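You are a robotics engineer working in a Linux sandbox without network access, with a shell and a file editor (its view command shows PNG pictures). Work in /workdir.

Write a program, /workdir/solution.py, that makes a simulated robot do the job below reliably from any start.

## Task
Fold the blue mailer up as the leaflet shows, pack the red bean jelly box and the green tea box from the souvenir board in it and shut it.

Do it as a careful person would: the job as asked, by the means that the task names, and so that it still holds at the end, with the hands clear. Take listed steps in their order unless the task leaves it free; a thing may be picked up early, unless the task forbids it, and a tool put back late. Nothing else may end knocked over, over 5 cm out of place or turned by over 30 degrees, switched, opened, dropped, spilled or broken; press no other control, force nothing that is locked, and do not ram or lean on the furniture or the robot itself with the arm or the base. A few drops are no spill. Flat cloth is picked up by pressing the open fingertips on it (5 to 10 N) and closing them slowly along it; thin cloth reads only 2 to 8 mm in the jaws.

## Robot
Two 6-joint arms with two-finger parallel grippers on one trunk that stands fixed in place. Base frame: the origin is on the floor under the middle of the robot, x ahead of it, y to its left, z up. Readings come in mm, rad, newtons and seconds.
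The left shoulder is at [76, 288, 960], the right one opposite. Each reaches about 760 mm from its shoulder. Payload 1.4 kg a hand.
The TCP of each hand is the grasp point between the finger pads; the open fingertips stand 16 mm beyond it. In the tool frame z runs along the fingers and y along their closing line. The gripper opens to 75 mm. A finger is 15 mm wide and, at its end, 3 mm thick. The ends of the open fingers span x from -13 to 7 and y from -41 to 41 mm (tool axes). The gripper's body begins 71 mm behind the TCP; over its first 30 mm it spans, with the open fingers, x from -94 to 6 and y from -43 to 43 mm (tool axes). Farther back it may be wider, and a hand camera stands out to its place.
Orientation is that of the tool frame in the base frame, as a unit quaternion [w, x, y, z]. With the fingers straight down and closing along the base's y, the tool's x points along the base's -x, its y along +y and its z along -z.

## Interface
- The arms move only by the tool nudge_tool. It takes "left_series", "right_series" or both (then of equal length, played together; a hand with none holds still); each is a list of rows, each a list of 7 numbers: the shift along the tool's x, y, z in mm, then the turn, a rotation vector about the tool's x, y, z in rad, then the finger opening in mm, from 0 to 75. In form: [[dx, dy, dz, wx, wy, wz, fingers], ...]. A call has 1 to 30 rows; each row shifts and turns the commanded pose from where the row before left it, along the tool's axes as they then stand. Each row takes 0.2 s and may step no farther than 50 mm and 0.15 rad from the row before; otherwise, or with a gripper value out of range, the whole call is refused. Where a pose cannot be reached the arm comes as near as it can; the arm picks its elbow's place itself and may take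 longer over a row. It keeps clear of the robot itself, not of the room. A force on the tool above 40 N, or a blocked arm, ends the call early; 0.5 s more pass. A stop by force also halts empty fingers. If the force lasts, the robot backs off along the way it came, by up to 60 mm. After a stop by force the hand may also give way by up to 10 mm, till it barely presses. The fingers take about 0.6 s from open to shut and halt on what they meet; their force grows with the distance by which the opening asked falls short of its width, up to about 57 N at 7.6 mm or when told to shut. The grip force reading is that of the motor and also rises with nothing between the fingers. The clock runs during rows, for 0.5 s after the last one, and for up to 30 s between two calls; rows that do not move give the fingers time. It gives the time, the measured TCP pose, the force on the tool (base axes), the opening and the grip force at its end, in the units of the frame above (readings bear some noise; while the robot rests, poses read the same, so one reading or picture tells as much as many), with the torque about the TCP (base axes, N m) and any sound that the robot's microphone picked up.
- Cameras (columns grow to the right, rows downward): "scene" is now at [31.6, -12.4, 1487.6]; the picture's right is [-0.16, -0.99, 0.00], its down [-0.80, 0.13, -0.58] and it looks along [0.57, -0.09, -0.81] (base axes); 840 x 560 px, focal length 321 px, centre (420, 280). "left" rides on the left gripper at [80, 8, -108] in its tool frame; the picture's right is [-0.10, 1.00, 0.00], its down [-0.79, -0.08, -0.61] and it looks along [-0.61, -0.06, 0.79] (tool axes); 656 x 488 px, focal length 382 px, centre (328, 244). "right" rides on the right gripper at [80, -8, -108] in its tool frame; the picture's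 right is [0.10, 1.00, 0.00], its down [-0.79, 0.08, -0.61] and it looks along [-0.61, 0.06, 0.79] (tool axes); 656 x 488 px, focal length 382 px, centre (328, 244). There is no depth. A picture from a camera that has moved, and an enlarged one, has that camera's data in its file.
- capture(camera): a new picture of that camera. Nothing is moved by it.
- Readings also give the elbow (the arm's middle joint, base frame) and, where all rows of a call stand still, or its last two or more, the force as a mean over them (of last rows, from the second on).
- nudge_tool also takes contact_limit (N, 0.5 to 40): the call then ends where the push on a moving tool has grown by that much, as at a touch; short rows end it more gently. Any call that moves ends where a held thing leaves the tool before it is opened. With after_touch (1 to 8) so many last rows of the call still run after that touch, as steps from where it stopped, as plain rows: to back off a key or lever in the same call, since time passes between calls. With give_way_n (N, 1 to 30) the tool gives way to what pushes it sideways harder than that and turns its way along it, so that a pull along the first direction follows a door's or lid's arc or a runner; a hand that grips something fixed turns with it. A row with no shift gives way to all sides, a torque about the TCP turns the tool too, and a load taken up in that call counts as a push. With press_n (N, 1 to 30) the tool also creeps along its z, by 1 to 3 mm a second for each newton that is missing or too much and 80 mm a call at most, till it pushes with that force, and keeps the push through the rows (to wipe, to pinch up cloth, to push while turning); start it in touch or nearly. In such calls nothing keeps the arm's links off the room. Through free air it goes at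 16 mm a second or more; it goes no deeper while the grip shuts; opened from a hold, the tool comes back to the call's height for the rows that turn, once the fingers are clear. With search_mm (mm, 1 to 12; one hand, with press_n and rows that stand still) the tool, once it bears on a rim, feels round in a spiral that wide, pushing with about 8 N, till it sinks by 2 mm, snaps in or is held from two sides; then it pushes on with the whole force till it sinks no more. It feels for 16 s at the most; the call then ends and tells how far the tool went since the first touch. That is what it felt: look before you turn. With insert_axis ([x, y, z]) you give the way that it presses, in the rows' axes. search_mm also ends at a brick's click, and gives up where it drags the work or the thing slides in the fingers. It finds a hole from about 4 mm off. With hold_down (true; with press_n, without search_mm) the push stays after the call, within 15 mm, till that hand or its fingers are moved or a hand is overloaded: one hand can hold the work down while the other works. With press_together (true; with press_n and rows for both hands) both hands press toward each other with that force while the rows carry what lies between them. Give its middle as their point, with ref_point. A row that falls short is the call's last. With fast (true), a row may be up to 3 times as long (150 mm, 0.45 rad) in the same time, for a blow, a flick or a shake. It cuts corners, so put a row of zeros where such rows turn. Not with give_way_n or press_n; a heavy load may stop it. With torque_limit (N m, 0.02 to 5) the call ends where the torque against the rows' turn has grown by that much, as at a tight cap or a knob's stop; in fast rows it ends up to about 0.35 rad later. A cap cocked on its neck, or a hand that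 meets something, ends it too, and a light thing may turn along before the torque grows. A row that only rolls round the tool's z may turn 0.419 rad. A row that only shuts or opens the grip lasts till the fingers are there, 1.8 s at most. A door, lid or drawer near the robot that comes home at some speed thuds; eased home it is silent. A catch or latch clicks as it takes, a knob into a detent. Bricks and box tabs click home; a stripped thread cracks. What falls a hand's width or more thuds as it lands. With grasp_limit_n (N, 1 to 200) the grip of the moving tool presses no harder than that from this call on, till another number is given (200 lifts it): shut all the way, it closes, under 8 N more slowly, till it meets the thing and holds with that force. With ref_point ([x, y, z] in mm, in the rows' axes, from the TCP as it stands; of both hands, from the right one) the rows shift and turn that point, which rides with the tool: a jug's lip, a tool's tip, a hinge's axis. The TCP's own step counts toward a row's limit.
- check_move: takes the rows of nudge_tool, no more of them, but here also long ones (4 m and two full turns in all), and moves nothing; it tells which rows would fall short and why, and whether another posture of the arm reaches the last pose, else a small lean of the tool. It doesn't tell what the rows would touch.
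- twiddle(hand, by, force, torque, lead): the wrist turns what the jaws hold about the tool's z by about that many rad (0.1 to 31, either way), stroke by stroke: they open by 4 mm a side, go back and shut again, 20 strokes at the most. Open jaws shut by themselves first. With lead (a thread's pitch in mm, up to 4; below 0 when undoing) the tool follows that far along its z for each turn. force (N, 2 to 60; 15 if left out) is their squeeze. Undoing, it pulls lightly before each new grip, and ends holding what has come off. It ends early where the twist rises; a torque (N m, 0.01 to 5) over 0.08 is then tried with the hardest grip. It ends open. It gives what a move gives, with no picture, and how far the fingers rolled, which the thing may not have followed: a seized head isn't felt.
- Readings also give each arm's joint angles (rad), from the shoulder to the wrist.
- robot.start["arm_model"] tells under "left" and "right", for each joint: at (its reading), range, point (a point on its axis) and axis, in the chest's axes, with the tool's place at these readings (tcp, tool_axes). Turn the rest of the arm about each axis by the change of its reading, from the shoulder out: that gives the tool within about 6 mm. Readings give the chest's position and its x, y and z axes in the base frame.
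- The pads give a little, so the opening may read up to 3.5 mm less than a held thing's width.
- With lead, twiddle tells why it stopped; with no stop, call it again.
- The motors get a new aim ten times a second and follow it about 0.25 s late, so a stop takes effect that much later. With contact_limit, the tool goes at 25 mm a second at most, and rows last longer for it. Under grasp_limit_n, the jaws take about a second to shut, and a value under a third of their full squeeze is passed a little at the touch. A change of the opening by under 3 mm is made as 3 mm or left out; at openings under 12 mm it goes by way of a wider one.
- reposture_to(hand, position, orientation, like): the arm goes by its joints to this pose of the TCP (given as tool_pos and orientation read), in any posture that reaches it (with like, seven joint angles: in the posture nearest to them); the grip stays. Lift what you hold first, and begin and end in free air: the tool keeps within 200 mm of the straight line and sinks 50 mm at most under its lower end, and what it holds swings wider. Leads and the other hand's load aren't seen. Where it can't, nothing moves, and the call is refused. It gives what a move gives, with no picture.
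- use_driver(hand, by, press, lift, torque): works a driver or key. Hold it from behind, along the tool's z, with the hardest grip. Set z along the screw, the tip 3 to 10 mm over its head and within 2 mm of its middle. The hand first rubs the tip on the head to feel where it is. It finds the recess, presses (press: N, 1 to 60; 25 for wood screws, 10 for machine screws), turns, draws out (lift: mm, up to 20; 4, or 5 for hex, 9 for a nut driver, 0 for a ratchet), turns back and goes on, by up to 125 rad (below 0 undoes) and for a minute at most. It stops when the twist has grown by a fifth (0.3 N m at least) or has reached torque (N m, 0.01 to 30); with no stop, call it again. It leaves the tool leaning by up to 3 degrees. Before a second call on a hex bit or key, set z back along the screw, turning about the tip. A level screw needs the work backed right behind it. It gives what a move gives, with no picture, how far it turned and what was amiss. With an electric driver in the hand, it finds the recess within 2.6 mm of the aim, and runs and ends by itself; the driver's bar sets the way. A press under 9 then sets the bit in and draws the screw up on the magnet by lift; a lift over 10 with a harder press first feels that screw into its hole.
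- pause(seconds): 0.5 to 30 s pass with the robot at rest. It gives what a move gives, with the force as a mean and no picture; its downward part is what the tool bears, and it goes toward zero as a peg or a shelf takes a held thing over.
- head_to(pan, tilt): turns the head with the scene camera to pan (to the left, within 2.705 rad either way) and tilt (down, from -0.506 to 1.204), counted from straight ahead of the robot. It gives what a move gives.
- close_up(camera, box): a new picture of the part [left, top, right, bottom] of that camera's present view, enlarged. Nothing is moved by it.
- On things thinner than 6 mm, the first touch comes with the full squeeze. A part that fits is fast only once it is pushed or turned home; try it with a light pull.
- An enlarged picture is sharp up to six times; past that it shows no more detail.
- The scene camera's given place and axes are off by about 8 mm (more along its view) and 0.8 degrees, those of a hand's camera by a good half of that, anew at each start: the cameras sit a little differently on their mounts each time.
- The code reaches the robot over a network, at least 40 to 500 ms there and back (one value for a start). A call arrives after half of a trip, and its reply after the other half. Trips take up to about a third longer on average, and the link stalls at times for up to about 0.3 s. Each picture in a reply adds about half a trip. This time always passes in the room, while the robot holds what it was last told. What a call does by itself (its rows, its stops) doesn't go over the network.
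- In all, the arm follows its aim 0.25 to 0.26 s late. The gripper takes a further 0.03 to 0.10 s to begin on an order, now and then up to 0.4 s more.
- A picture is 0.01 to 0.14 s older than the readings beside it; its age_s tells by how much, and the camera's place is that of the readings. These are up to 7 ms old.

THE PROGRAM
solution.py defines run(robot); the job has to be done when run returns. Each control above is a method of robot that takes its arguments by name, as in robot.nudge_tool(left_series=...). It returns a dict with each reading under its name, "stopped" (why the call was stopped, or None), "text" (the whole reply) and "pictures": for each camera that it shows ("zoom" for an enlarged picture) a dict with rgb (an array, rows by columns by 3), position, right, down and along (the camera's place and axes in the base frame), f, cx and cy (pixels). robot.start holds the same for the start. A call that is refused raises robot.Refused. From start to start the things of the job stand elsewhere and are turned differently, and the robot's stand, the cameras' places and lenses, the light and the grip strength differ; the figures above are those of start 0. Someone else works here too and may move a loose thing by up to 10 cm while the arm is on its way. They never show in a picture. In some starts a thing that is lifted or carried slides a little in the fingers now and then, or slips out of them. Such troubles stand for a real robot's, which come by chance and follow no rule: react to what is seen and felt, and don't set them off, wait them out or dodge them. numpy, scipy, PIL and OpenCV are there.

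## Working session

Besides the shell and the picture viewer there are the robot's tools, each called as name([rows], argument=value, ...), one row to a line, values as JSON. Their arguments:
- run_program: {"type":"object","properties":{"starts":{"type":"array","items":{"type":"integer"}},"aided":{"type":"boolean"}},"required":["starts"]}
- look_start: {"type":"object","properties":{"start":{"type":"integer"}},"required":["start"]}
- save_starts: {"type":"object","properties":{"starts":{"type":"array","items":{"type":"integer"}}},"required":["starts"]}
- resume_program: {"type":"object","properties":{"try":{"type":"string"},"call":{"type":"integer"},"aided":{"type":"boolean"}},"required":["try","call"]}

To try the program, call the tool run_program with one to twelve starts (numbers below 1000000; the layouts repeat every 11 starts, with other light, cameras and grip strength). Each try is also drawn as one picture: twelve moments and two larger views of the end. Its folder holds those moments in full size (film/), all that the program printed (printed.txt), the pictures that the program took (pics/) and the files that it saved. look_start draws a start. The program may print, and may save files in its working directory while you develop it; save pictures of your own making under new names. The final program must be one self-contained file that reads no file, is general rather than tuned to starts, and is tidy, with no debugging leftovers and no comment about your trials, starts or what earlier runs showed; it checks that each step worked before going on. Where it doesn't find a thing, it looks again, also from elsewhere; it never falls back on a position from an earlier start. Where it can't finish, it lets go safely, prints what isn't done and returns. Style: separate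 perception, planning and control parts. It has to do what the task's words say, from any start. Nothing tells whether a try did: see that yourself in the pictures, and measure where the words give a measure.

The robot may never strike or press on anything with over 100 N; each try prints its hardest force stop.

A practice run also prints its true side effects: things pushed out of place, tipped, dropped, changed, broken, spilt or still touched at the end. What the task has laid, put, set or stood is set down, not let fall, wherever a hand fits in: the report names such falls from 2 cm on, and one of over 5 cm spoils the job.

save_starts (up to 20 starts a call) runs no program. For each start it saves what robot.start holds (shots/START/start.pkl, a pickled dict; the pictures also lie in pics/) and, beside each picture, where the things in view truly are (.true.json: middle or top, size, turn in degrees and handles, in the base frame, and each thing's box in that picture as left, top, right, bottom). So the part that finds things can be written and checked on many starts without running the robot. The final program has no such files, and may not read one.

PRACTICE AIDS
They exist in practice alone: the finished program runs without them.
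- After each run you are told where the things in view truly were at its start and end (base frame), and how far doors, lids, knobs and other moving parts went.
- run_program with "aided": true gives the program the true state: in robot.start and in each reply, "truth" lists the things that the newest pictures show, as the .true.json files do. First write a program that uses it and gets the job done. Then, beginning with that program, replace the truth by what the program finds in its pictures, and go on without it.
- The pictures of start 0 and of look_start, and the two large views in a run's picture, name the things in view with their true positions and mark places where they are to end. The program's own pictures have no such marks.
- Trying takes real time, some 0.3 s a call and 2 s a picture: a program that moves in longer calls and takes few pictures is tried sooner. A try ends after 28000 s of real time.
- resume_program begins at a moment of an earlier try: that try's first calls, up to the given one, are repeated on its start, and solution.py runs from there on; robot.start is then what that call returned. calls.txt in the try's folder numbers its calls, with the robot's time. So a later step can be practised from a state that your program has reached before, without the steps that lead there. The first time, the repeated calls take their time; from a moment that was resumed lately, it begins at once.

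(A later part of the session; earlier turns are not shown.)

```bash
cd /workdir && cat src/20_mailer.py && cat dev/e47.py && diff -r dev/src_ctx16a src
```

```text
# ---------------------------------------------------------------------------
# Model of the mailer. Its frame: origin on the table under the middle of the
# floor panel, y towards the lid. Side +1 is the right one (x > 0).
# Panels: floor, front, back, lid, tuck (flap), and on each side fear and bear
# (front and back ear), outer, top and inner (the side wall) and the lid's wing.
# ---------------------------------------------------------------------------
CARD = 3.0                  # its thickness
SPRING = 13.0               # how far a crease bends before it gives way
RAISED = 14.0               # beyond this angle a flap can be pinched
RIM, RIM_HEIGHT = 90, 73    # where a fingertip rests on a rolled side wall
# The flaps by which the mailer can be slid, with what each costs to raise.
HANDLES = {"front": 0, "tuck": 6, "wingL": 14, "wingR": 14, "fearL": 20, "fearR": 20}
SIDES = (1, -1)
SUFFIX = {1: "R", -1: "L"}
Panel = namedtuple("Panel", "parent hinge outward outline")
Card = namedtuple("Card", "points sheets")          # the mailer as an obstacle: points on it, and its panels' frames


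def _cut():
    def mirrored(points):
        return [(-x, y) for x, y in points][::-1]

    corner = [(56 + 22 * math.cos(a), 269 + 22 * math.sin(a)) for a in np.linspace(0, math.pi / 2, 5)]
    notch = [(-11 * math.cos(a), -122 + 11 * math.sin(a)) for a in np.linspace(0, math.pi, 7)]
    ear = [(90.5, 60), (139, 60), (142.7, 64), (142.7, 104), (118, 118), (90.5, 120)]
    wing = [(83, 125), (93, 127), (103, 131.5), (113, 139.5), (124, 151.5), (138.4, 171), (138.4, 206), (83, 225.5)]
    cut = {
        "floor": Panel(None, (0, 0), (0, 1), [(-93.4, -56.5), (93.4, -56.5), (93.4, 56.5), (-93.4, 56.5)]),
        "front": Panel("floor", (0, -56.5), (0, -1), [(-90.5, -122), *notch, (90.5, -122), (90.5, -56.5), (-90.5, -56.5)]),
        "back": Panel("floor", (0, 56.5), (0, 1), [(-90.5, 56.5), (90.5, 56.5), (90.5, 122), (-90.5, 122)]),
        "lid": Panel("back", (0, 121.5), (0, 1), [(-83, 122), (83, 122), (83, 232.3), (-83, 232.3)]),
        "tuck": Panel("lid", (0, 231), (0, 1), [(-78, 232.3), (78, 232.3), *corner, *mirrored(corner)]),
    }
    for side in SIDES:
        s = SUFFIX[side]
        for name, parent, (x, y), outline in (
                ("fear", "front", (89.7, -84), [(x, -y) for x, y in ear][::-1]),
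                ("bear", "back", (89.7, 84), ear),
                ("outer", "floor", (93.4, 0), [(93.4, -58), (159, -58), (159, 58), (93.4, 58)]),
                ("top", "outer" + s, (158.2, 0), [(159, -54.2), (164.9, -54), (164.9, 54), (159, 54.2)]),
                ("inner", "top" + s, (164.9, 0), [(164.9, -54), (228.5, -51.2), (228.5, 51.2), (164.9, 54)]),
                ("wing", "lid", (82, 188), wing)):
            cut[name + s] = Panel(parent, (side * x, y), (side, 0), outline if side > 0 else mirrored(outline))
    return cut


PANELS = _cut()
NAMES = list(PANELS)
OUTLINES = {name: np.c_[panel.outline, np.zeros(len(panel.outline))] for name, panel in PANELS.items()}
LENGTH = {name: max(np.subtract(panel.outline, panel.hinge) @ panel.outward) for name, panel in PANELS.items()}
SLOTS = [[(side * 86.4 + dx, y + dy) for dx, dy in ((-2.3, -12), (-2.3, 12), (2.3, 12), (2.3, -12))]
         for side in SIDES for y in (30, -30)]


def inside(outline, points):
    """Which of the points lie inside an outline, seen along z."""
    a = np.asarray(outline, float)[:, None]
    b = np.roll(a, -1, 0)
    x, y = points[None, :, 0], points[None, :, 1]
    crossing = (b[..., 0] - a[..., 0]) * (y - a[..., 1]) / (b[..., 1] - a[..., 1] + 1e-12) + a[..., 0]
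    return (((a[..., 1] > y) != (b[..., 1] > y)) & (x < crossing)).sum(0) % 2 == 1


def _edge_samples(step=5.0):
    """Rows of: panel, x, y, outward normal x, y, whether another panel joins there."""
    rows = []
    for k, (name, panel) in enumerate(PANELS.items()):
        for ring in [panel.outline] + (SLOTS if name == "floor" else []):
            for a, b in zip(np.array(ring), np.roll(ring, -1, 0)):
                count = max(1, round(np.linalg.norm(b - a) / step))
                normal = unit([b[1] - a[1], a[0] - b[0]])
                points = a + np.outer((np.arange(count) + 0.5) / count, b - a)
                joined = np.any([inside(p.outline, points + 0.8 * normal) for p in PANELS.values()], 0)
                rows += [(k, *p, *normal, j and ring is panel.outline) for p, j in zip(points, joined)]
    return np.array(rows)


EDGES = _edge_samples()


def _surface_samples(step=14.0):
    samples = {}
    for k, (name, panel) in enumerate(PANELS.items()):
        low, high = np.min(panel.outline, 0), np.max(panel.outline, 0)
        grid = np.mgrid[low[0] + step:high[0] - 5:step, low[1] + step:high[1] - 5:step].reshape(2, -1).T
        points = np.vstack([grid[inside(panel.outline, grid)], EDGES[EDGES[:, 0] == k, 1:3][::2]])
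        samples[name] = np.c_[points, np.zeros(len(points))]
    return samples


SURFACES = _surface_samples()


def rest_angle(top):
    """Where a crease comes to rest after it has been bent this far."""
    return 0.6 * (top - 13)


def strength(name):
    """The moment (N mm) under which a crease gives way; it has bent by SPRING degrees by then."""
    return 1.1 * np.ptp(np.array(PANELS[name].outline) @ np.abs(PANELS[name].outward[::-1]))


class Mailer:
    """The mailer as it stands: its frame and the angle of each crease (0 is flat)."""

    def __init__(self, frame, angles=None):
        self.frame = frame
        self.angles = {name: 0.0 for name in NAMES[1:]} | (angles or {})
        self.panels = {"floor": frame @ Frame([0, 0, CARD / 2])}      # a panel's own z is 0 inside the card
        for name in NAMES[1:]:
            parent, hinge, outward, _ = PANELS[name]
            R = turn([outward[1], -outward[0], 0], self.angles[name])
            self.panels[name] = self.panels[parent] @ Frame().turned(R, np.array([*hinge, 0]))

    def bent(self, angles):
        return Mailer(self.frame, self.angles | angles)

    def loaded(self, name, point, force):
        """The shape while a force on a panel strains the free creases that carry it."""
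        angles = {}
        while (name := PANELS[name].parent) != "floor":
            crease = self.crease(name)
            if name == "lid" or self.angles["outerL"] < 80 and self.angles["outerR"] < 80:
                angles[name] = self.angles[name] + SPRING * cross(point - crease.p, force) @ crease.R[:, 0] / strength(name)
        return self.bent(angles)

    def moved(self, frame):
        return Mailer(frame, self.angles)

    def handles(self):
        """The flaps that stand up far enough from a flat panel to be pinched."""
        return [name for name in HANDLES if self.angles[name] > RAISED and self.crease(name).R[2, 2] > 0.99]

    def holds(self, point):
        return inside(PANELS["floor"].outline, self.frame.local([point]))[0]

    def outlines(self):
        return [frame(OUTLINES[name]) for name, frame in self.panels.items()]

    def screens(self, eye, point):
        """The outlines of the panels whose planes pass between an eye and a point."""
        return [frame(OUTLINES[name]) for name, frame in self.panels.items()
                if frame.local(eye)[2] * frame.local(point)[2] < 0]

    def card(self, without=()):
        sheets = {name: frame for name, frame in self.panels.items() if name not in without}
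        return Card(np.vstack([frame(SURFACES[name]) for name, frame in sheets.items()]), sheets)

    def crease(self, name):
        """A crease's frame: its panel turns about x, and lies along y while it is flat."""
        parent, hinge, outward, _ = PANELS[name]
        return self.panels[parent] @ Frame([*hinge, 0], axes_from(Z, y=np.array([*outward, 0.0])))

    def around(self, name, along, radius, angle, under=0.0):
        """The point at a radius and angle from a crease, `along` it, and `under` a panel standing at that angle."""
        return self.crease(name)(np.multiply.outer(along, X) + turn(X, angle) @ [0, radius, -under])


DEV['marks']=False; DEV['cap']=3000
_roll=Skills.roll_side
def _r(self,route,side):
    DEV['first']=self.tries["roll the side wall "+SUFFIX[side]]==1 and which_start()>3012
    DEV['marks']=self.tries["roll the side wall "+SUFFIX[side]]>1
    try: _roll(self,route,side)
    finally: DEV['marks']=False
Skills.roll_side=_r
_sq=Skills.squeeze
def _q(self,hand,astride,low):
    if not DEV['first']: return _sq(self,hand,astride,low)
    self.body.move({hand:[Aim(low.shifted(Z*7),16,NO_PUSH)]},step=8,wait=2); self.body.pause((2,10)[which_start()%2])
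Skills.squeeze=_q
def _stop(self): raise Halt
Job.pack_step=_stop
diff -r dev/src_ctx16a/55_planner.py src/55_planner.py
201c201
<     def back_routes(self, m):
---
>     def back_routes(self, m, bend):
205c205
<         places += [(OVERBEND, 55, 5, 4), (120, 80, 8), (100, 100, 8), (88, 120, 16)]
---
>         places += [(bend, 55, 5, 4), (120, 80, 8), (100, 100, 8), (88, 120, 16)]
251,256c251,255
<         else:
<             radius, tool, grip = (np.interp(curl, curls, ROLL[:, k]) for k in (3, 4, 5))
<             stops = [stop(wall, *now[1:], radius, tool - 0.8 * (90 - wall), min(grip + 6, 75), under=5)
<                      for wall in np.linspace(now[0], 90, 3)]
<             stops.insert(0, stops[0]._replace(at=stops[0].at + Z * curl / 2.5))
<             stops += [stop(*row) for row in ROLL[curls > curl + 10]]
---
>         else:                                   # its creases are slack by now, so the outer finger must keep it upright
>             stops = [stop(wall, *[min(curl, 107, 178 - wall) / 2] * 2, 54, 68 - 0.55 * (90 - wall), grip, under=5)
>                      for wall, grip in ((min(now[0], 50), 75), (70, 62), (90, 61))]
>             stops.insert(0, stops[0]._replace(at=stops[0].at + Z * min(curl, 107) / 2.5))
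>             stops += [stop(*row, round(0.82 * grip), force) for *row, grip, force in ROLL[curls > 100]]
diff -r dev/src_ctx16a/66_skills.py src/66_skills.py
123c123
<     def overbend(self, hand, name, way, under):
---
>     def overbend(self, hand, name, bend, way, under):
129c129
<             lack = OVERBEND - math.degrees(math.atan2(z, y) + under / math.hypot(y, z))
---
>             lack = bend - math.degrees(math.atan2(z, y) + under / math.hypot(y, z))
142c142
<         self.overbend(hand, "front", -Z, 1.5)
---
>         self.overbend(hand, "front", OVERBEND, -Z, 1.5)
146c146
<     def fold_back(self, route):
---
>     def fold_back(self, route, bend):
152c152
<         self.overbend(hand, "back", unit(unit(aims[-4].push) - Z), 4)
---
>         self.overbend(hand, "back", bend, unit(unit(aims[-4].push) - Z), 4)
191,192c191,192
<     def roll_side(self, route, side):
<         """Rolls a raised side wall over the ears and squeezes it until its tabs click home."""
---
>     def squeeze(self, hand, astride, low):
>         """Squeezes a rolled side wall and pushes it down until its tabs click home."""
194,197d193
<         hand, aims = self.begin(route)
<         body.clicked = False
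<         body.follow(hand, aims[1:-2], within=4)
<         low = aims[-2].pose.shifted(-Z * 7)
201c197
<                 body.move({hand: [Aim(grip=30), aims[-3]._replace(push=-Z * 4 * attempt)]}, wait=1, grasp_limit_n=200)
---
>                 body.move({hand: [Aim(grip=30), astride._replace(push=-Z * 4 * attempt)]}, wait=1, grasp_limit_n=200)
206c202,211
<                 break
---
>                 return
> 
>     def roll_side(self, route, side):
>         """Rolls a raised side wall over the ears and latches it."""
>         body = self.body
>         hand, aims = self.begin(route)
>         body.clicked = False
>         body.follow(hand, aims[1:-2], within=4)
>         with suppress(Trouble):                 # in any case the jaws have to come off the wall straight up
>             self.squeeze(hand, aims[-3], aims[-2].pose.shifted(-Z * 7))
211c216,217
<         self.end(hand, {part + SUFFIX[side]: 90 for part in ("outer", "top", "inner")} | {"front": UPRIGHT})
---
>         rest = 90 if side in self.latched else SET * 90
>         self.end(hand, {part + SUFFIX[side]: rest for part in ("outer", "top", "inner")} | {"front": UPRIGHT})
diff -r dev/src_ctx16a/80_job.py src/80_job.py
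56a57
>         self.back_set = 0.0                 # the back wall's best angle so far; it won't stay at a greater one
62a64
>         self.back_set = max(self.back_set, self.mailer.angles["back"])
112,113c114,118
<         for wall, least, routes, skill in (("front", 64, plan.front_routes, self.fold_front),
<                                            ("back", 71, plan.back_routes, self.fold_back)):
---
>         front = Step("fold up the front wall", FACING, plan.front_routes, self.fold_front)
>         back = Step("fold up the back wall", FACING, plan.back_routes, self.fold_back, (OVERBEND,))
>         if 71 < self.back_set < 86.5 and 0 < self.tries[back.what] < 3:     # its ears would stand too high for the side walls
>             return back._replace(arguments=(OVERBEND + 5 * self.tries[back.what],))
>         for wall, least, fold in (("front", 64, front), ("back", 71, back)):
117,119c122
<                 if a[ear] > 20 + 5 * self.tries[flatten.what]:          # it would prop its wall up
<                     return flatten
<                 return Step(f"fold up the {wall} wall", FACING, routes, skill)
---
>                 return flatten if a[ear] > 20 + 5 * self.tries[flatten.what] else fold      # an ear would prop its wall up
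```

```bash
cd /workdir && cat dev/aid.py && ls runs/093_start3016 && cat dev/why.py && cat dev/sag.py
```

```text
# ---- dev helpers
import pickle, sys, os, types, time, glob, traceback
np.set_printoptions(precision=1, suppress=True, linewidth=200)
TRUTH={}; FRESH=[]; DEV=dict(G=Frame(),cap=2600,marks=True,hist=[],t0=time.time()); LAST={}
SHORT={'front wall':'front','back wall':'back','lid':'lid','tuck flap':'tuck'}
for w,s in (('left','L'),('right','R')):
    SHORT.update({w+' front ear':'fear'+s,w+' back ear':'bear'+s,w+' outer wall':'outer'+s,w+' wall top':'top'+s,w+' inner wall':'inner'+s,w+' lid wing':'wing'+s})
_print=print
def log(*a):
    with open('log.txt','a') as f: _print(*a,file=f)
def print(*a):
    log('PRINT',*a); DEV['hist'].append('!' if a[0].startswith('Trying') else a[0][:90]); job=DEV.get('job')
    if job and a[0].startswith('Trying') and 'no way' not in a[0]:
        for h in HANDS: job.mark(f'FAIL {h} miss {job.body.miss(h)@job.mailer.frame.R}',h); job.eyes.hand_picture(h); keep('fail'+h,job)
        job.eyes.close_up(job.mailer.frame([0,0,60]),170); keep('fail',job)
class Halt(BaseException): pass
class Counted:
    def __init__(s,robot,n=0): s._r=robot; s.n=n; s.start=robot.start; s.Refused=robot.Refused; s.see(robot.start)
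    def see(s,r):
        if r.get('truth'):
            FRESH[:]=[t['name'].replace('blue mailer ','') for t in r['truth']]
            for n,t in zip(FRESH,r['truth']): TRUTH[n]=t
        s.t=max([s.__dict__.get('t',0)]+[v for k,v in r.items() if k.startswith('time') and isinstance(v,float)])
        if s.n==2: log({k:str(v)[:30] for k,v in r.items() if 'left' not in k and 'right' not in k})
    def __getattr__(s,k):
        f=getattr(s._r,k)
        def g(**kw):
            try: r=f(**kw)
            except s.Refused as e: log('  REFUSED',s.n,k,str(e)[:200]); raise
            s.n+=1; s.see(r)
            for key in r:
                if 'out of reach' in key: log('  SHORT',s.n,key,str(r[key])[:160])
            if r.get('heard'): log('  SOUND',s.n,r['heard'])
            if r.get('stopped'): log('  STOP',s.n,str(r['stopped'])[:90])
            return r
        return g
def which_start(): return int(os.getcwd().rsplit('start',1)[1].split('_')[0])
def yaw_of(F): return math.degrees(math.atan2(F.R[1,0],F.R[0,0]))
def truth_mailer():
    t=TRUTH['blue mailer']; M=Frame(np.array(t['centre'])-[0,0,1.5],turn(Z,t['yaw']))
    A=[(SHORT[n],TRUTH[n]) for n in FRESH if n in SHORT and PANELS[SHORT[n]].parent=='floor']
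    if len(A)>1:
        a=np.array([PANELS[n].hinge for n,_ in A]+[(0,0)]); w=np.array([p['pivot'][:2] for _,p in A]+[t['centre'][:2]])
        za=(a-a.mean(0))@[1,1j]; zw=(w-w.mean(0))@[1,1j]; R=turn(Z,np.degrees(np.angle((zw*za.conj()).sum())))
        M=Frame([*(w.mean(0)-R[:2,:2]@a.mean(0)),M.p[2]],R)
    return Mailer(DEV['G']@M,{SHORT[n]:TRUTH[n]['now'] for n in TRUTH if n in SHORT})
def true_good(n):
    t=TRUTH[n]; return Good(n,DEV['G']@Frame(np.array(t['centre'])-Z*t['size'][2]/2,turn(Z,t['yaw'])),t['size'])
def state(tag):
    t=TRUTH['blue mailer']; now={SHORT[n]:TRUTH[n]['now'] for n in FRESH if n in SHORT}
    now.update(x=t['centre'][0],y=t['centre'][1],yaw=t['yaw'],tilt=t.get('tilt',0))
    for n in GOODS:
        if n in TRUTH: now.update({n[0]+k:v for k,v in zip('xyzwt',[*TRUTH[n]['centre'],TRUTH[n]['yaw'],TRUTH[n].get('tilt',0)])})
    ch={k:v for k,v in now.items() if abs(v-LAST.get(k,0))>1.4}; LAST.update(ch)
    log(tag,' '.join(f"{k}={v:.0f}" for k,v in sorted(ch.items())))
def _mark(self,tag,hand=None,name=None,pic=False):
    b=self.body; r=b.robot
    if tag.startswith('STEP'):
        log(tag,f'#{r.n} t={r.t:.0f}'); w=tag[5:].split(':')[0].split(); DEV['hist'].append(w[0][:4]+'-'+(w[-1] if w[-1] not in('wall','box','flap','in','upright') else w[2][:5])); return
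    if not hand: return log(' ',tag)
    tag=f"  {tag} #{r.n} {self.mailer.frame.local(b.pose(hand)(TIP)).round().astype(int)} g{b.opening(hand):.0f}/{b.reply[hand+'_grasp_force']:.0f} F{np.linalg.norm(b.reply[hand+'_force']):.0f},{np.linalg.norm(b.reply[OTHER[hand]+'_force']):.0f}"
    if not (DEV['marks'] or 'FAIL' in tag) or not TRUTH: return log(tag)
    r.capture(camera=hand); seen=set(FRESH)
    if pic: self.eyes.close_up(self.mailer.frame([0,0,60]),170)
    elif name and not any(SHORT.get(n)==name for n in seen): r.capture(camera='scene')
    FRESH[:]=seen|set(FRESH)
    state(tag)
Skills.mark=_mark
_slide=Planner.slide_route
def _s(self,m,way):
    log(f'  SLIDE {way[-1].p[:2]} {yaw_of(way[-1]):.0f} via {way[9].p[:2].round()} {yaw_of(way[9]):.0f}'); DEV['hist'][-1]='~'; return _slide(self,m,way)
Planner.slide_route=_s
_awk=Planner.awkwardness
def _aw(self,*a):
    r=_awk(self,*a); f=sys._getframe(1)
    if f.f_code.co_name=='attempt': L=f.f_locals; L['self'].mark("STEP %s: %s %.1f %.1f" % (L['step'].what,L['route'].hand,L['route'].cost,L['route'].cost+r[0]))
    return r
Planner.awkwardness=_aw
def _moved(hand,f):
    job=f.f_locals.get('self')
    if isinstance(job,Skills) and f.f_code.co_name not in ('end','let_go','hold_for'):
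        L=f.f_locals; job.mark(f.f_code.co_name[:9]+(f" {L['force']:.0f}N after {148-L.get('lack',148):.0f}" if 'force' in L else ''),hand)
_move=Body.move
def _mv(self,aims,*a,**k): _move(self,aims,*a,**k); _moved(list(aims)[0],sys._getframe(1))
Body.move=_mv
_follow=Body.follow
def _fo(self,hand,aims,**k):
    for aim in aims: _follow(self,hand,[aim],**k); _moved(hand,sys._getframe(1))
Body.follow=_fo
_settle=Body.settle
def _se(self,hand,within=1.5,rounds=4,most=14):
    seq=[]
    for _ in range(rounds):
        seq.append(self.miss(hand).round().astype(int)); _settle(self,hand,within,1,math.inf)
    d=self.drives[hand]
    if rounds==4 and np.linalg.norm(self.miss(hand))>7: log('  UNSETTLED',hand,*seq,self.miss(hand).round().astype(int),'trim',np.degrees(d.trim),'lag',np.degrees(d.command-self.joints(hand)),'q',np.degrees(d.q).round())
    _settle(self,hand,within,0,most)
Body.settle=_se
_pinit=Picture.__init__
def _pi(self,shot): _pinit(self,shot); DEV['pic']=(self,shot['rgb'])
Picture.__init__=_pi
def packed():
    pic,raw=DEV['pic']; return dict(p=pic.camera.p,R=pic.camera.R,f=pic.f,centre=pic.centre,hidden=cv2.imencode('.png',pic.hidden)[1],png=cv2.imencode('.png',raw)[1])
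def flat(m): return (m.frame.p.copy(),m.frame.R,dict(m.angles))
def keep(kind,job,**more):
    n=job.body.robot.n
    pickle.dump(dict(pic=packed(),n=n,true=flat(truth_mailer()) if TRUTH else None,seen=flat(job.mailer),fresh=[SHORT.get(x,x) for x in FRESH],latched=set(job.latched),
        goods={g:(true_good(g).frame.p,true_good(g).frame.R,true_good(g).size) for g in GOODS if g in TRUTH},last=DEV['hist'][-1:],outline=job.room.outline)|more,open(f'{kind}_{n:04d}.pkl','wb'))
def wrap(cls,name,after):
    f=getattr(cls,name)
    def g(self,*a): r=f(self,*a); after(self,r,*a); return r
    setattr(cls,name,g)
SAW={}
def _vm(self,r,likely,frame):
    m,share=r; keep('look',DEV['job'],guess=flat(likely[0].moved(frame)),seen=flat(m))
    now=dict(m.angles,x=m.frame.p[0],y=m.frame.p[1],yaw=yaw_of(m.frame)); ch={k:v for k,v in now.items() if abs(v-SAW.get(k,0))>2.5}; SAW.update(ch); err=''
    if TRUTH:
        T=truth_mailer(); e=np.r_[T.frame.local(m.frame.p)[:2],np.degrees(to_rotvec(m.frame.R@T.frame.R.T)[2]),[m.angles[n]-T.angles[n] for n in NAMES[1:]]]
        err=' '.join(f"{n}{v:+.0f}" for n,v in zip(['x','y','yaw']+NAMES[1:],e) if abs(v)>{'x':2.5,'y':2.5,'yaw':1,'top':15,'inn':15}.get(n[:3],6) and (n in('x','y','yaw') or n in [SHORT.get(x) for x in FRESH]))
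    log(f'SAW #{self.body.robot.n} {share:.2f}',' '.join(f"{k}={v:.0f}" for k,v in sorted(ch.items())),'ERR '*bool(err)+err)
wrap(Eyes,'view_of_mailer',_vm)
def _fg(self,g,name,*a):
    keep('goods',DEV['job']); log('GOOD',name[:3],g and (g.frame.p[:2],round(yaw_of(g.frame)),g.size),'err',g and name in TRUTH and g.frame.p-true_good(name).frame.p)
wrap(Eyes,'find_good',_fg)
def _uh(self,r,hand,g): keep('under',DEV['job'],good=(g.name,g.frame.p,g.frame.R,g.size),ok=r)
wrap(Eyes,'is_under_hand',_uh)
wrap(Job,'look',lambda self,r:checkpoint(self))
def _mod():
    m=types.ModuleType(__name__); m.__dict__.update(globals()); sys.modules['<run_path>']=m
def checkpoint(job):
    _mod(); r=job.body.robot; job.body.robot=None; job.body.reply={k:v for k,v in job.body.reply.items() if k!='pictures'}; rgb=job.eyes.whole.rgb; job.eyes.whole.rgb=None
    pickle.dump((job,TRUTH,DEV['G']),open(f'ck_{r.n}.pkl','wb')); job.body.robot=r; job.eyes.whole.rgb=rgb
    if r.t>DEV['cap']: raise Halt
def resume(robot,run,n):
    _mod(); job,T,DEV['G']=pickle.load(open(glob.glob(f'/workdir/runs/{run}*/ck_{n}.pkl')[0],'rb')); job.body.robot=Counted(robot,n); DEV['job']=job
    if robot.start.get('truth'): TRUTH.update(T|TRUTH)
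    return job
_ready=get_ready
def get_ready(eyes,hands):
    M=truth_mailer().frame if TRUTH else None
    job=DEV['job']=_ready(eyes,hands)
    if M:
        M2=truth_mailer().frame; DEV['G']=job.mailer.frame@M2.inverse(); log('READY',job.mailer.frame.p-M2.p,M2.p-M.p,round(yaw_of(DEV['G']),2),eyes.body.robot.t)
    return job
_main=run
def run(robot): _main(Counted(robot))
calls.txt
ck_102.pkl
ck_114.pkl
ck_129.pkl
ck_152.pkl
ck_175.pkl
ck_207.pkl
ck_221.pkl
ck_237.pkl
ck_265.pkl
ck_278.pkl
ck_309.pkl
ck_339.pkl
ck_364.pkl
ck_395.pkl
ck_413.pkl
ck_446.pkl
ck_457.pkl
ck_467.pkl
ck_477.pkl
ck_488.pkl
ck_498.pkl
ck_508.pkl
ck_64.pkl
ck_83.pkl
film
film.png
goods_0059.pkl
goods_0062.pkl
log.txt
look_0064.pkl
look_0083.pkl
look_0102.pkl
look_0114.pkl
look_0129.pkl
look_0152.pkl
look_0175.pkl
look_0207.pkl
look_0221.pkl
look_0237.pkl
look_0265.pkl
look_0278.pkl
look_0309.pkl
look_0339.pkl
look_0364.pkl
look_0395.pkl
look_0413.pkl
look_0446.pkl
look_0457.pkl
look_0467.pkl
look_0477.pkl
look_0488.pkl
look_0498.pkl
look_0508.pkl
pics
printed.txt
solution.py
exec(open('/workdir/dev/data.py').read())
R=pickle.load(open('/workdir/tmp/trk.pkl','rb'))
for i in map(int,sys.argv[1:]):
    r=R[i]; d=load(r['f']); m=Mailer(Frame(*r['m'][:2]),r['m'][2]); T=plausible(m.frame,d['true'].angles); fit=MailerFit(d['p'],[T,m])
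    for mm in (m,T):
        b=fit.borders(mm,EDGES); e=25*b.lengths*b.inner*np.where(b.ends,1,.5)*(fit.evidence(b,np.zeros(1))[:,0]-.3)
        print(i,round(fit.score(mm)),round(e.sum()),' '.join(f"{n}{'ES'[k]}:{s.sum()}/{e[s].sum():.0f}" for j,n in enumerate(NAMES) for k in (0,1) for s in [(b.panel==j)&b.inner&(b.ends!=k)] if abs(e[s].sum())>25))
import glob,re,sys
for d in sorted(glob.glob('runs/08[0-9]_*')+glob.glob('runs/09[1-9]_*')):
    try: L=open(d+'/log.txt').read().splitlines()
    except: continue
    a={}; seq=[]; step=None; after=None; ob=[]
    for i,l in enumerate(L):
        if l.startswith('SAW'):
            for k,v in re.findall(r'(\w+)=(-?\d+)',l): a[k]=int(v)
            if step and 'fold up the back' in step: seq.append(f"B{a.get('back')}({ob[-1] if ob else ''})")
            if step and 'fold up the front' in step: seq.append(f"F{a.get('front')}")
            step=None
        if l.startswith('STEP'):
            step=l
            if i+1<len(L) and 'SLIDE' in L[i+1]: step=None; continue
            if 'back wall upright' in l: seq.append(f"u{a.get('back')}")
            if 'roll the side' in l: seq.append(f"roll{l.split(':')[0][-1]}{l.split(':')[1][1]}[b{a.get('back')} f{a.get('front')}]")
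        if 'overbend' in l:
            m=re.search(r'(\d+)N after (\d+)',l)
            if m: ob.append(m.group(1)+'N '+m.group(2))
        if 'SOUND' in l and step and 'roll' in step and (not seq or seq[-1]!='click'): seq.append('click')
        if 'STOP' in l and step and 'roll' in step: seq.append('STOP')
    if seq: print(d[5:].replace('start',''),' '.join(seq))
```

```bash
cd /workdir && cat src/66_skills.py
```

```text
class Skills:
    """What the hands can do with the mailer. Each skill carries out one planned route and notes what it meant to change."""

    def __init__(self, eyes, hands, mailer):
        self.eyes, self.hands, self.body = eyes, hands, hands.body
        self.mailer = mailer
        self.latched, self.pressed_home = set(), False
        self.jams = Counter()               # how often each step was stopped by force
        self.holder, self.parting = "right", []
        self.doubted = np.zeros(3)          # where a hand's camera last missed a box

    # Taking hold and letting go.

    def take(self, hand, aims):
        """Pinches a flap: over it, astride it, and with it in line with the fingers."""
        body = self.body
        self.hands.reach(hand, aims[0], self.mailer)
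        body.settle(hand)
        body.move({hand: [aims[1]]}, step=10, grasp_limit_n=200)
        body.move({hand: [Aim(grip=aims[1].grip - 15 if aims[1].grip > 26 else 0)]}, wait=1)
        body.move({hand: [aims[2]]}, step=10, wait=1)
        if body.opening(hand) < 1:
            raise Trouble("the flap is not between the fingers")

    def hold_for(self, route):
        """Holds the mailer for a route; returns the working hand and its aims."""
        _, hand, aims, hold = route
        self.holder = OTHER[hand]
        if len(hold) == 1:
            self.hands.reach(self.holder, hold[0], self.mailer, exactly=True)
        else:
            self.take(self.holder, hold)
            self.body.move({self.holder: hold[3:4]})
            self.mailer = self.mailer.bent({"front": UPRIGHT})
        self.parting = hold[4:]
        drift = self.body.miss(self.holder) * (X + Y)
        self.mailer = self.mailer.moved(self.mailer.frame.shifted(drift))
        return hand, [aim._replace(pose=aim.pose.shifted(drift)) for aim in aims]

    def begin(self, route):
        """Holds the mailer and brings the working hand to its first aim."""
        hand, aims = self.hold_for(route)
        self.hands.reach(hand, aims[0], self.mailer)
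        self.body.settle(hand)
        return hand, aims

    def leave(self, hand, angles):
        self.mailer = self.mailer.bent(angles)
        self.hands.leave(hand, self.mailer)

    def end(self, hand, angles):
        """Takes first the working hand and then the holding one off the mailer."""
        self.leave(hand, angles)
        if self.parting:
            self.body.relax(self.holder)
            self.body.move({self.holder: [Aim(grip=self.parting[0].grip), Aim(), *self.parting]}, step=10)
        self.hands.leave(self.holder, self.mailer)

    def let_go(self, hands=HANDS):
        """Frees the hands from their work: first the one that does not hold the mailer down."""
        body = self.body
        for hand in sorted(hands, key=lambda hand: hand == self.holder):
            with suppress(Trouble):
                body.relax(hand)
                wider = min(75, body.opening(hand) + 16 * (body.opening(hand) > 1))
                body.move({hand: [Aim(grip=wider)]}, wait=2, grasp_limit_n=200)
                self.hands.leave(hand, self.mailer)

    def clear(self):
        """Parks both arms; one may have to make way for the other."""
        waiting = [OTHER[self.holder], self.holder]
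        for _ in range(4):
            for hand in list(waiting):
                with suppress(Trouble):
                    self.hands.park(hand, self.mailer)
                    waiting.remove(hand)
            if not waiting:
                return
            self.let_go(waiting)

    def slide(self, route, end):
        """Slides the mailer over the table by a raised flap."""
        body = self.body
        _, hand, aims, _ = route
        self.take(hand, aims)
        body.move({hand: aims[3:-2]}, step=20)
        body.settle(hand, 4, 2, math.inf)
        self.mailer = self.mailer.moved(end)
        body.relax(hand)
        body.move({hand: [aims[-2]._replace(grip=aims[-2].grip - 12), *aims[-2:]]}, step=10)
        self.hands.leave(hand, self.mailer)

    # The front and back walls and their ears.

    def prise(self, route, name):
        """Raises a flat panel: one fingertip presses beside the crease, the other takes the edge, and the hand rolls."""
        body = self.body
        _, hand, aims, _ = route
        self.hands.reach(hand, aims[0], self.mailer, exactly=True)
        share = body.press(hand, aims[1].push * Z, 36 - 3 * self.jams[RAISE + name])
        aims = [aim._replace(push=aim.push * share) for aim in aims]
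        body.move({hand: [aims[1]]}, wait=1, grasp_limit_n=12)
        body.move({hand: [Aim(grip=0)]}, wait=2)
        snug = max(body.opening(hand), LENGTH[name]) - 5.5
        body.move({hand: [aim._replace(grip=grip) for aim, grip in zip(aims[2:], (0, 0, snug, snug))]}, step=22)
        last = body.drives[hand].pose
        away = last.shifted(Z * 5 - last.R[:, 2] * 10)
        body.move({hand: [Aim(last, 75, NO_PUSH), Aim(away)]}, step=8, grasp_limit_n=200)
        self.leave(hand, {name: 19})

    def lift_lid(self, route):
        """Takes the lid by its raised tuck flap and draws it up, taut, so that the back wall rises with it."""
        body = self.body
        hand, aims = self.hold_for(route)
        self.take(hand, aims)
        body.move({hand: aims[3:6]}, step=12)
        body.move({hand: aims[6:-4]}, step=12)
        body.move({hand: [Aim(push=NO_PUSH)]})
        body.pause(8)
        body.move({hand: aims[-4:]}, step=15)
        self.end(hand, {"back": 66, "tuck": 5})

    def overbend(self, hand, name, bend, way, under):
        """Presses a wall, whose ears by now bear on the side panels, just so far over and keeps it there for a while."""
        body, force, held = self.body, 8, 0
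        while held < 5:
            body.move({hand: [Aim(push=way * force)]}, wait=5)
            _, y, z = self.mailer.crease(name).local(body.pose(hand)(body.drives[hand].at))
            lack = bend - math.degrees(math.atan2(z, y) + under / math.hypot(y, z))
            if force > 8 and lack > 24:         # an ear props it up: more force would only slide the fingers down it
                return body.pause(6)
            held += lack < 2.5 or force == 19 or held > 0
            force = np.clip(force + np.clip(lack - 1, -4, 2.5), 3, 19)

    def fold_front(self, route):
        """Takes the raised front wall by its edge, folds it right over and presses it down."""
        body = self.body
        _, hand, aims, _ = route
        self.take(hand, aims)
        body.move({hand: aims[3:8]}, step=20)
        body.move({hand: aims[8:11]}, step=15, wait=1, grasp_limit_n=8)
        self.overbend(hand, "front", OVERBEND, -Z, 1.5)
        body.move({hand: aims[11:]}, step=10, grasp_limit_n=200)
        self.leave(hand, {"front": 78})

    def fold_back(self, route, bend):
        """A fingertip pushes the back wall over from behind, so far that it springs back no more than to upright."""
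        body = self.body
        hand, aims = self.begin(route)
        body.follow(hand, aims[1:2], within=4)
        body.move({hand: aims[2:-3]}, step=15)
        self.overbend(hand, "back", bend, unit(unit(aims[-4].push) - Z), 4)
        body.move({hand: aims[-3:]}, step=15)
        self.end(hand, {"back": SET * OVERBEND})

    def true_up(self, route, name):
        """Pushes a wall that has sagged until its ears stand on the floor."""
        body = self.body
        hand, aims = self.begin(route)
        body.follow(hand, aims[1:3], within=3)
        body.move({hand: aims[3:4]}, step=8)
        body.pause(8)
        body.move({hand: aims[4:]}, step=4)
        self.end(hand, {name: UPRIGHT})

    def sweep(self, route, name, _, rest):
        """A fingertip sweeps an ear or a wing round, past the angle at which it is to rest."""
        body = self.body
        hand, aims = self.begin(route)
        body.follow(hand, aims[1:-2], within=4)
        body.pause(8)
        body.move({hand: aims[-2:]}, step=10)
        self.end(hand, {name: rest})

    # The side walls.

    def raise_side(self, route, side):
        """One hand tips the mailer up by its front wall, so that a fingertip of the other gets under a side wall."""
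        body, up = self.body, self.mailer.frame.R @ [0, 4, 30]
        hand, aims = self.begin(route)
        down = body.drives[self.holder].pose
        body.move({self.holder: [Aim(push=NO_PUSH), Aim(down.shifted(up))]}, step=8)
        body.settle(self.holder, 3, 4, 25)
        body.follow(hand, aims[1:2])
        body.move({hand: aims[2:3], self.holder: [Aim(down), Aim(push=-Z * 8)]}, step=6)
        body.move({hand: aims[3:-2]}, step=12)
        body.pause(8)
        body.move({hand: aims[-2:]}, step=12)
        self.end(hand, {"outer" + SUFFIX[side]: 50})

    def squeeze(self, hand, astride, low):
        """Squeezes a rolled side wall and pushes it down until its tabs click home."""
        body = self.body
        for attempt in range(3):
            if attempt:
                body.relax(hand)
                body.move({hand: [Aim(grip=30), astride._replace(push=-Z * 4 * attempt)]}, wait=1, grasp_limit_n=200)
            body.move({hand: [Aim(low, 10, -Z * 4), Aim(grip=0)]}, step=8, wait=2)
            if not body.clicked and body.opening(hand) < 11:
                body.move({hand: [Aim(), Aim(), Aim(push=-Z * 20)]}, wait=5, grasp_limit_n=7)
            if body.clicked:
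                return

    def roll_side(self, route, side):
        """Rolls a raised side wall over the ears and latches it."""
        body = self.body
        hand, aims = self.begin(route)
        body.clicked = False
        body.follow(hand, aims[1:-2], within=4)
        with suppress(Trouble):                 # in any case the jaws have to come off the wall straight up
            self.squeeze(hand, aims[-3], aims[-2].pose.shifted(-Z * 7))
        if body.clicked or self.mailer.angles["outer" + SUFFIX[side]] > ROLLED:
            self.latched.add(side)
        body.relax(hand)
        body.move({hand: [Aim(grip=30), aims[-2], aims[-1]]}, step=15, grasp_limit_n=200)
        rest = 90 if side in self.latched else SET * 90
        self.end(hand, {part + SUFFIX[side]: rest for part in ("outer", "top", "inner")} | {"front": UPRIGHT})

    # The boxes.

    def pick(self, hand, aims, good):
        body = self.body
        self.hands.reach(hand, aims[0], self.mailer)
        body.settle(hand)
        trusted = self.mailer.holds(good.frame.p) or np.linalg.norm(good.frame.p - self.doubted) < 5
        if not trusted and not self.eyes.is_under_hand(hand, good):
            self.doubted = good.frame.p
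            raise Trouble("the box is not where it was seen")
        body.follow(hand, aims[1:2], within=2)
        body.move({hand: [Aim(grip=min(aims[1].grip, max(good.size[1:]) + 14))]})
        body.move({hand: [Aim(grip=0)]}, wait=9, grasp_limit_n=6)

    def check_held(self, hand, good):
        if not 12 < self.body.opening(hand) < max(good.size[1:]) + 10:
            raise Trouble("the box is not in the fingers as it should be")

    def set_down(self, hand, pose):
        body = self.body
        body.move({hand: [Aim(pose), Aim(push=-Z * 3)]}, step=6)
        release = Aim(pose, min(75, body.opening(hand) + 10), NO_PUSH)
        body.move({hand: [release, Aim(), Aim(), Aim(pose.shifted(Z * 80))]}, step=10, grasp_limit_n=200)

    def pack(self, route, good, _):
        """Takes a box gently by its sides and sets it down in the mailer, or back where it was if it can't get there."""
        m, body = self.mailer, self.body
        _, hand, aims, _ = route
        self.pick(hand, aims, good)
        off = Frame(aims[1].pose.local(body.pose(hand).p) * (X + Z))
        taken, lifted, gate, over, low, berth = (aim.pose @ off for aim in aims[1:7])
        load = taken.local(good.skin())
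        try:
            self.check_held(hand, good)
            body.move({hand: [Aim(lifted)]}, step=12, wait=2)
            self.check_held(hand, good)
            self.hands.carry(hand, gate, load, m)
            for pose in (over, low):
                self.check_held(hand, good)
                body.follow(hand, [Aim(pose)], within=2)
            self.check_held(hand, good)
        except Trouble:
            if body.opening(hand) > 12:
                body.relax(hand)
                body.move({hand: [Aim(body.pose(hand).shifted(Z * (gate.p[2] - body.pose(hand).p[2])))]}, step=12)
                self.hands.carry(hand, lifted, load, m)
                self.set_down(hand, taken)
            raise
        self.set_down(hand, berth)
        self.hands.leave(hand, m)

    # The lid.

    def open_lid(self, route):
        """Takes a lid that leans over the mailer by its tuck flap and sets it upright."""
        body = self.body
        hand, aims = self.hold_for(route)
        self.take(hand, aims)
        body.move({hand: aims[3:-2]}, step=15)
        body.pause(4)
        body.move({hand: aims[-2:]}, step=10)
        self.end(hand, {"lid": 0})

    def bend_tuck(self, route):
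        """The jaws turn the tuck flap as far as the wrist allows, then open and push its edge on round."""
        body = self.body
        hand, aims = self.hold_for(route)
        self.take(hand, aims)
        body.move({hand: aims[3:6]}, step=15)
        body.pause(6)
        body.move({hand: aims[6:8]}, step=15, wait=1)
        for aim in aims[8:12]:
            body.move({hand: [aim]}, step=8)
        body.settle(hand, 3, 2, 25)
        body.pause(4)
        body.move({hand: aims[12:]}, step=10)
        self.end(hand, TUCK_BENT)

    def tuck_in(self, route):
        """The jaws, astride the lid's front edge, squeeze the tuck flap in and lead it down behind the front wall."""
        body = self.body
        hand, aims = self.begin(route)
        body.follow(hand, aims[1:-2], within=2.5)
        body.pause(5)
        body.move({hand: aims[-2:]}, step=8)
        self.end(hand, {"lid": 68, "tuck": 104})

    def shut(self, route):
        """Presses the lid home."""
        body = self.body
        _, hand, aims, _ = route
        self.hands.reach(hand, aims[0], self.mailer)
        body.settle(hand)
        body.move({hand: [aims[1], aims[2]._replace(push=-Z * 4), Aim(push=-Z * 12)]}, step=6, wait=3)
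        self.pressed_home = self.mailer.frame.local(body.pose(hand)(TIP))[2] < 72
        body.pause(8)
        body.move({hand: [Aim(push=NO_PUSH), aims[3]]}, step=8)
        self.leave(hand, {"lid": 90, "tuck": 90})
```

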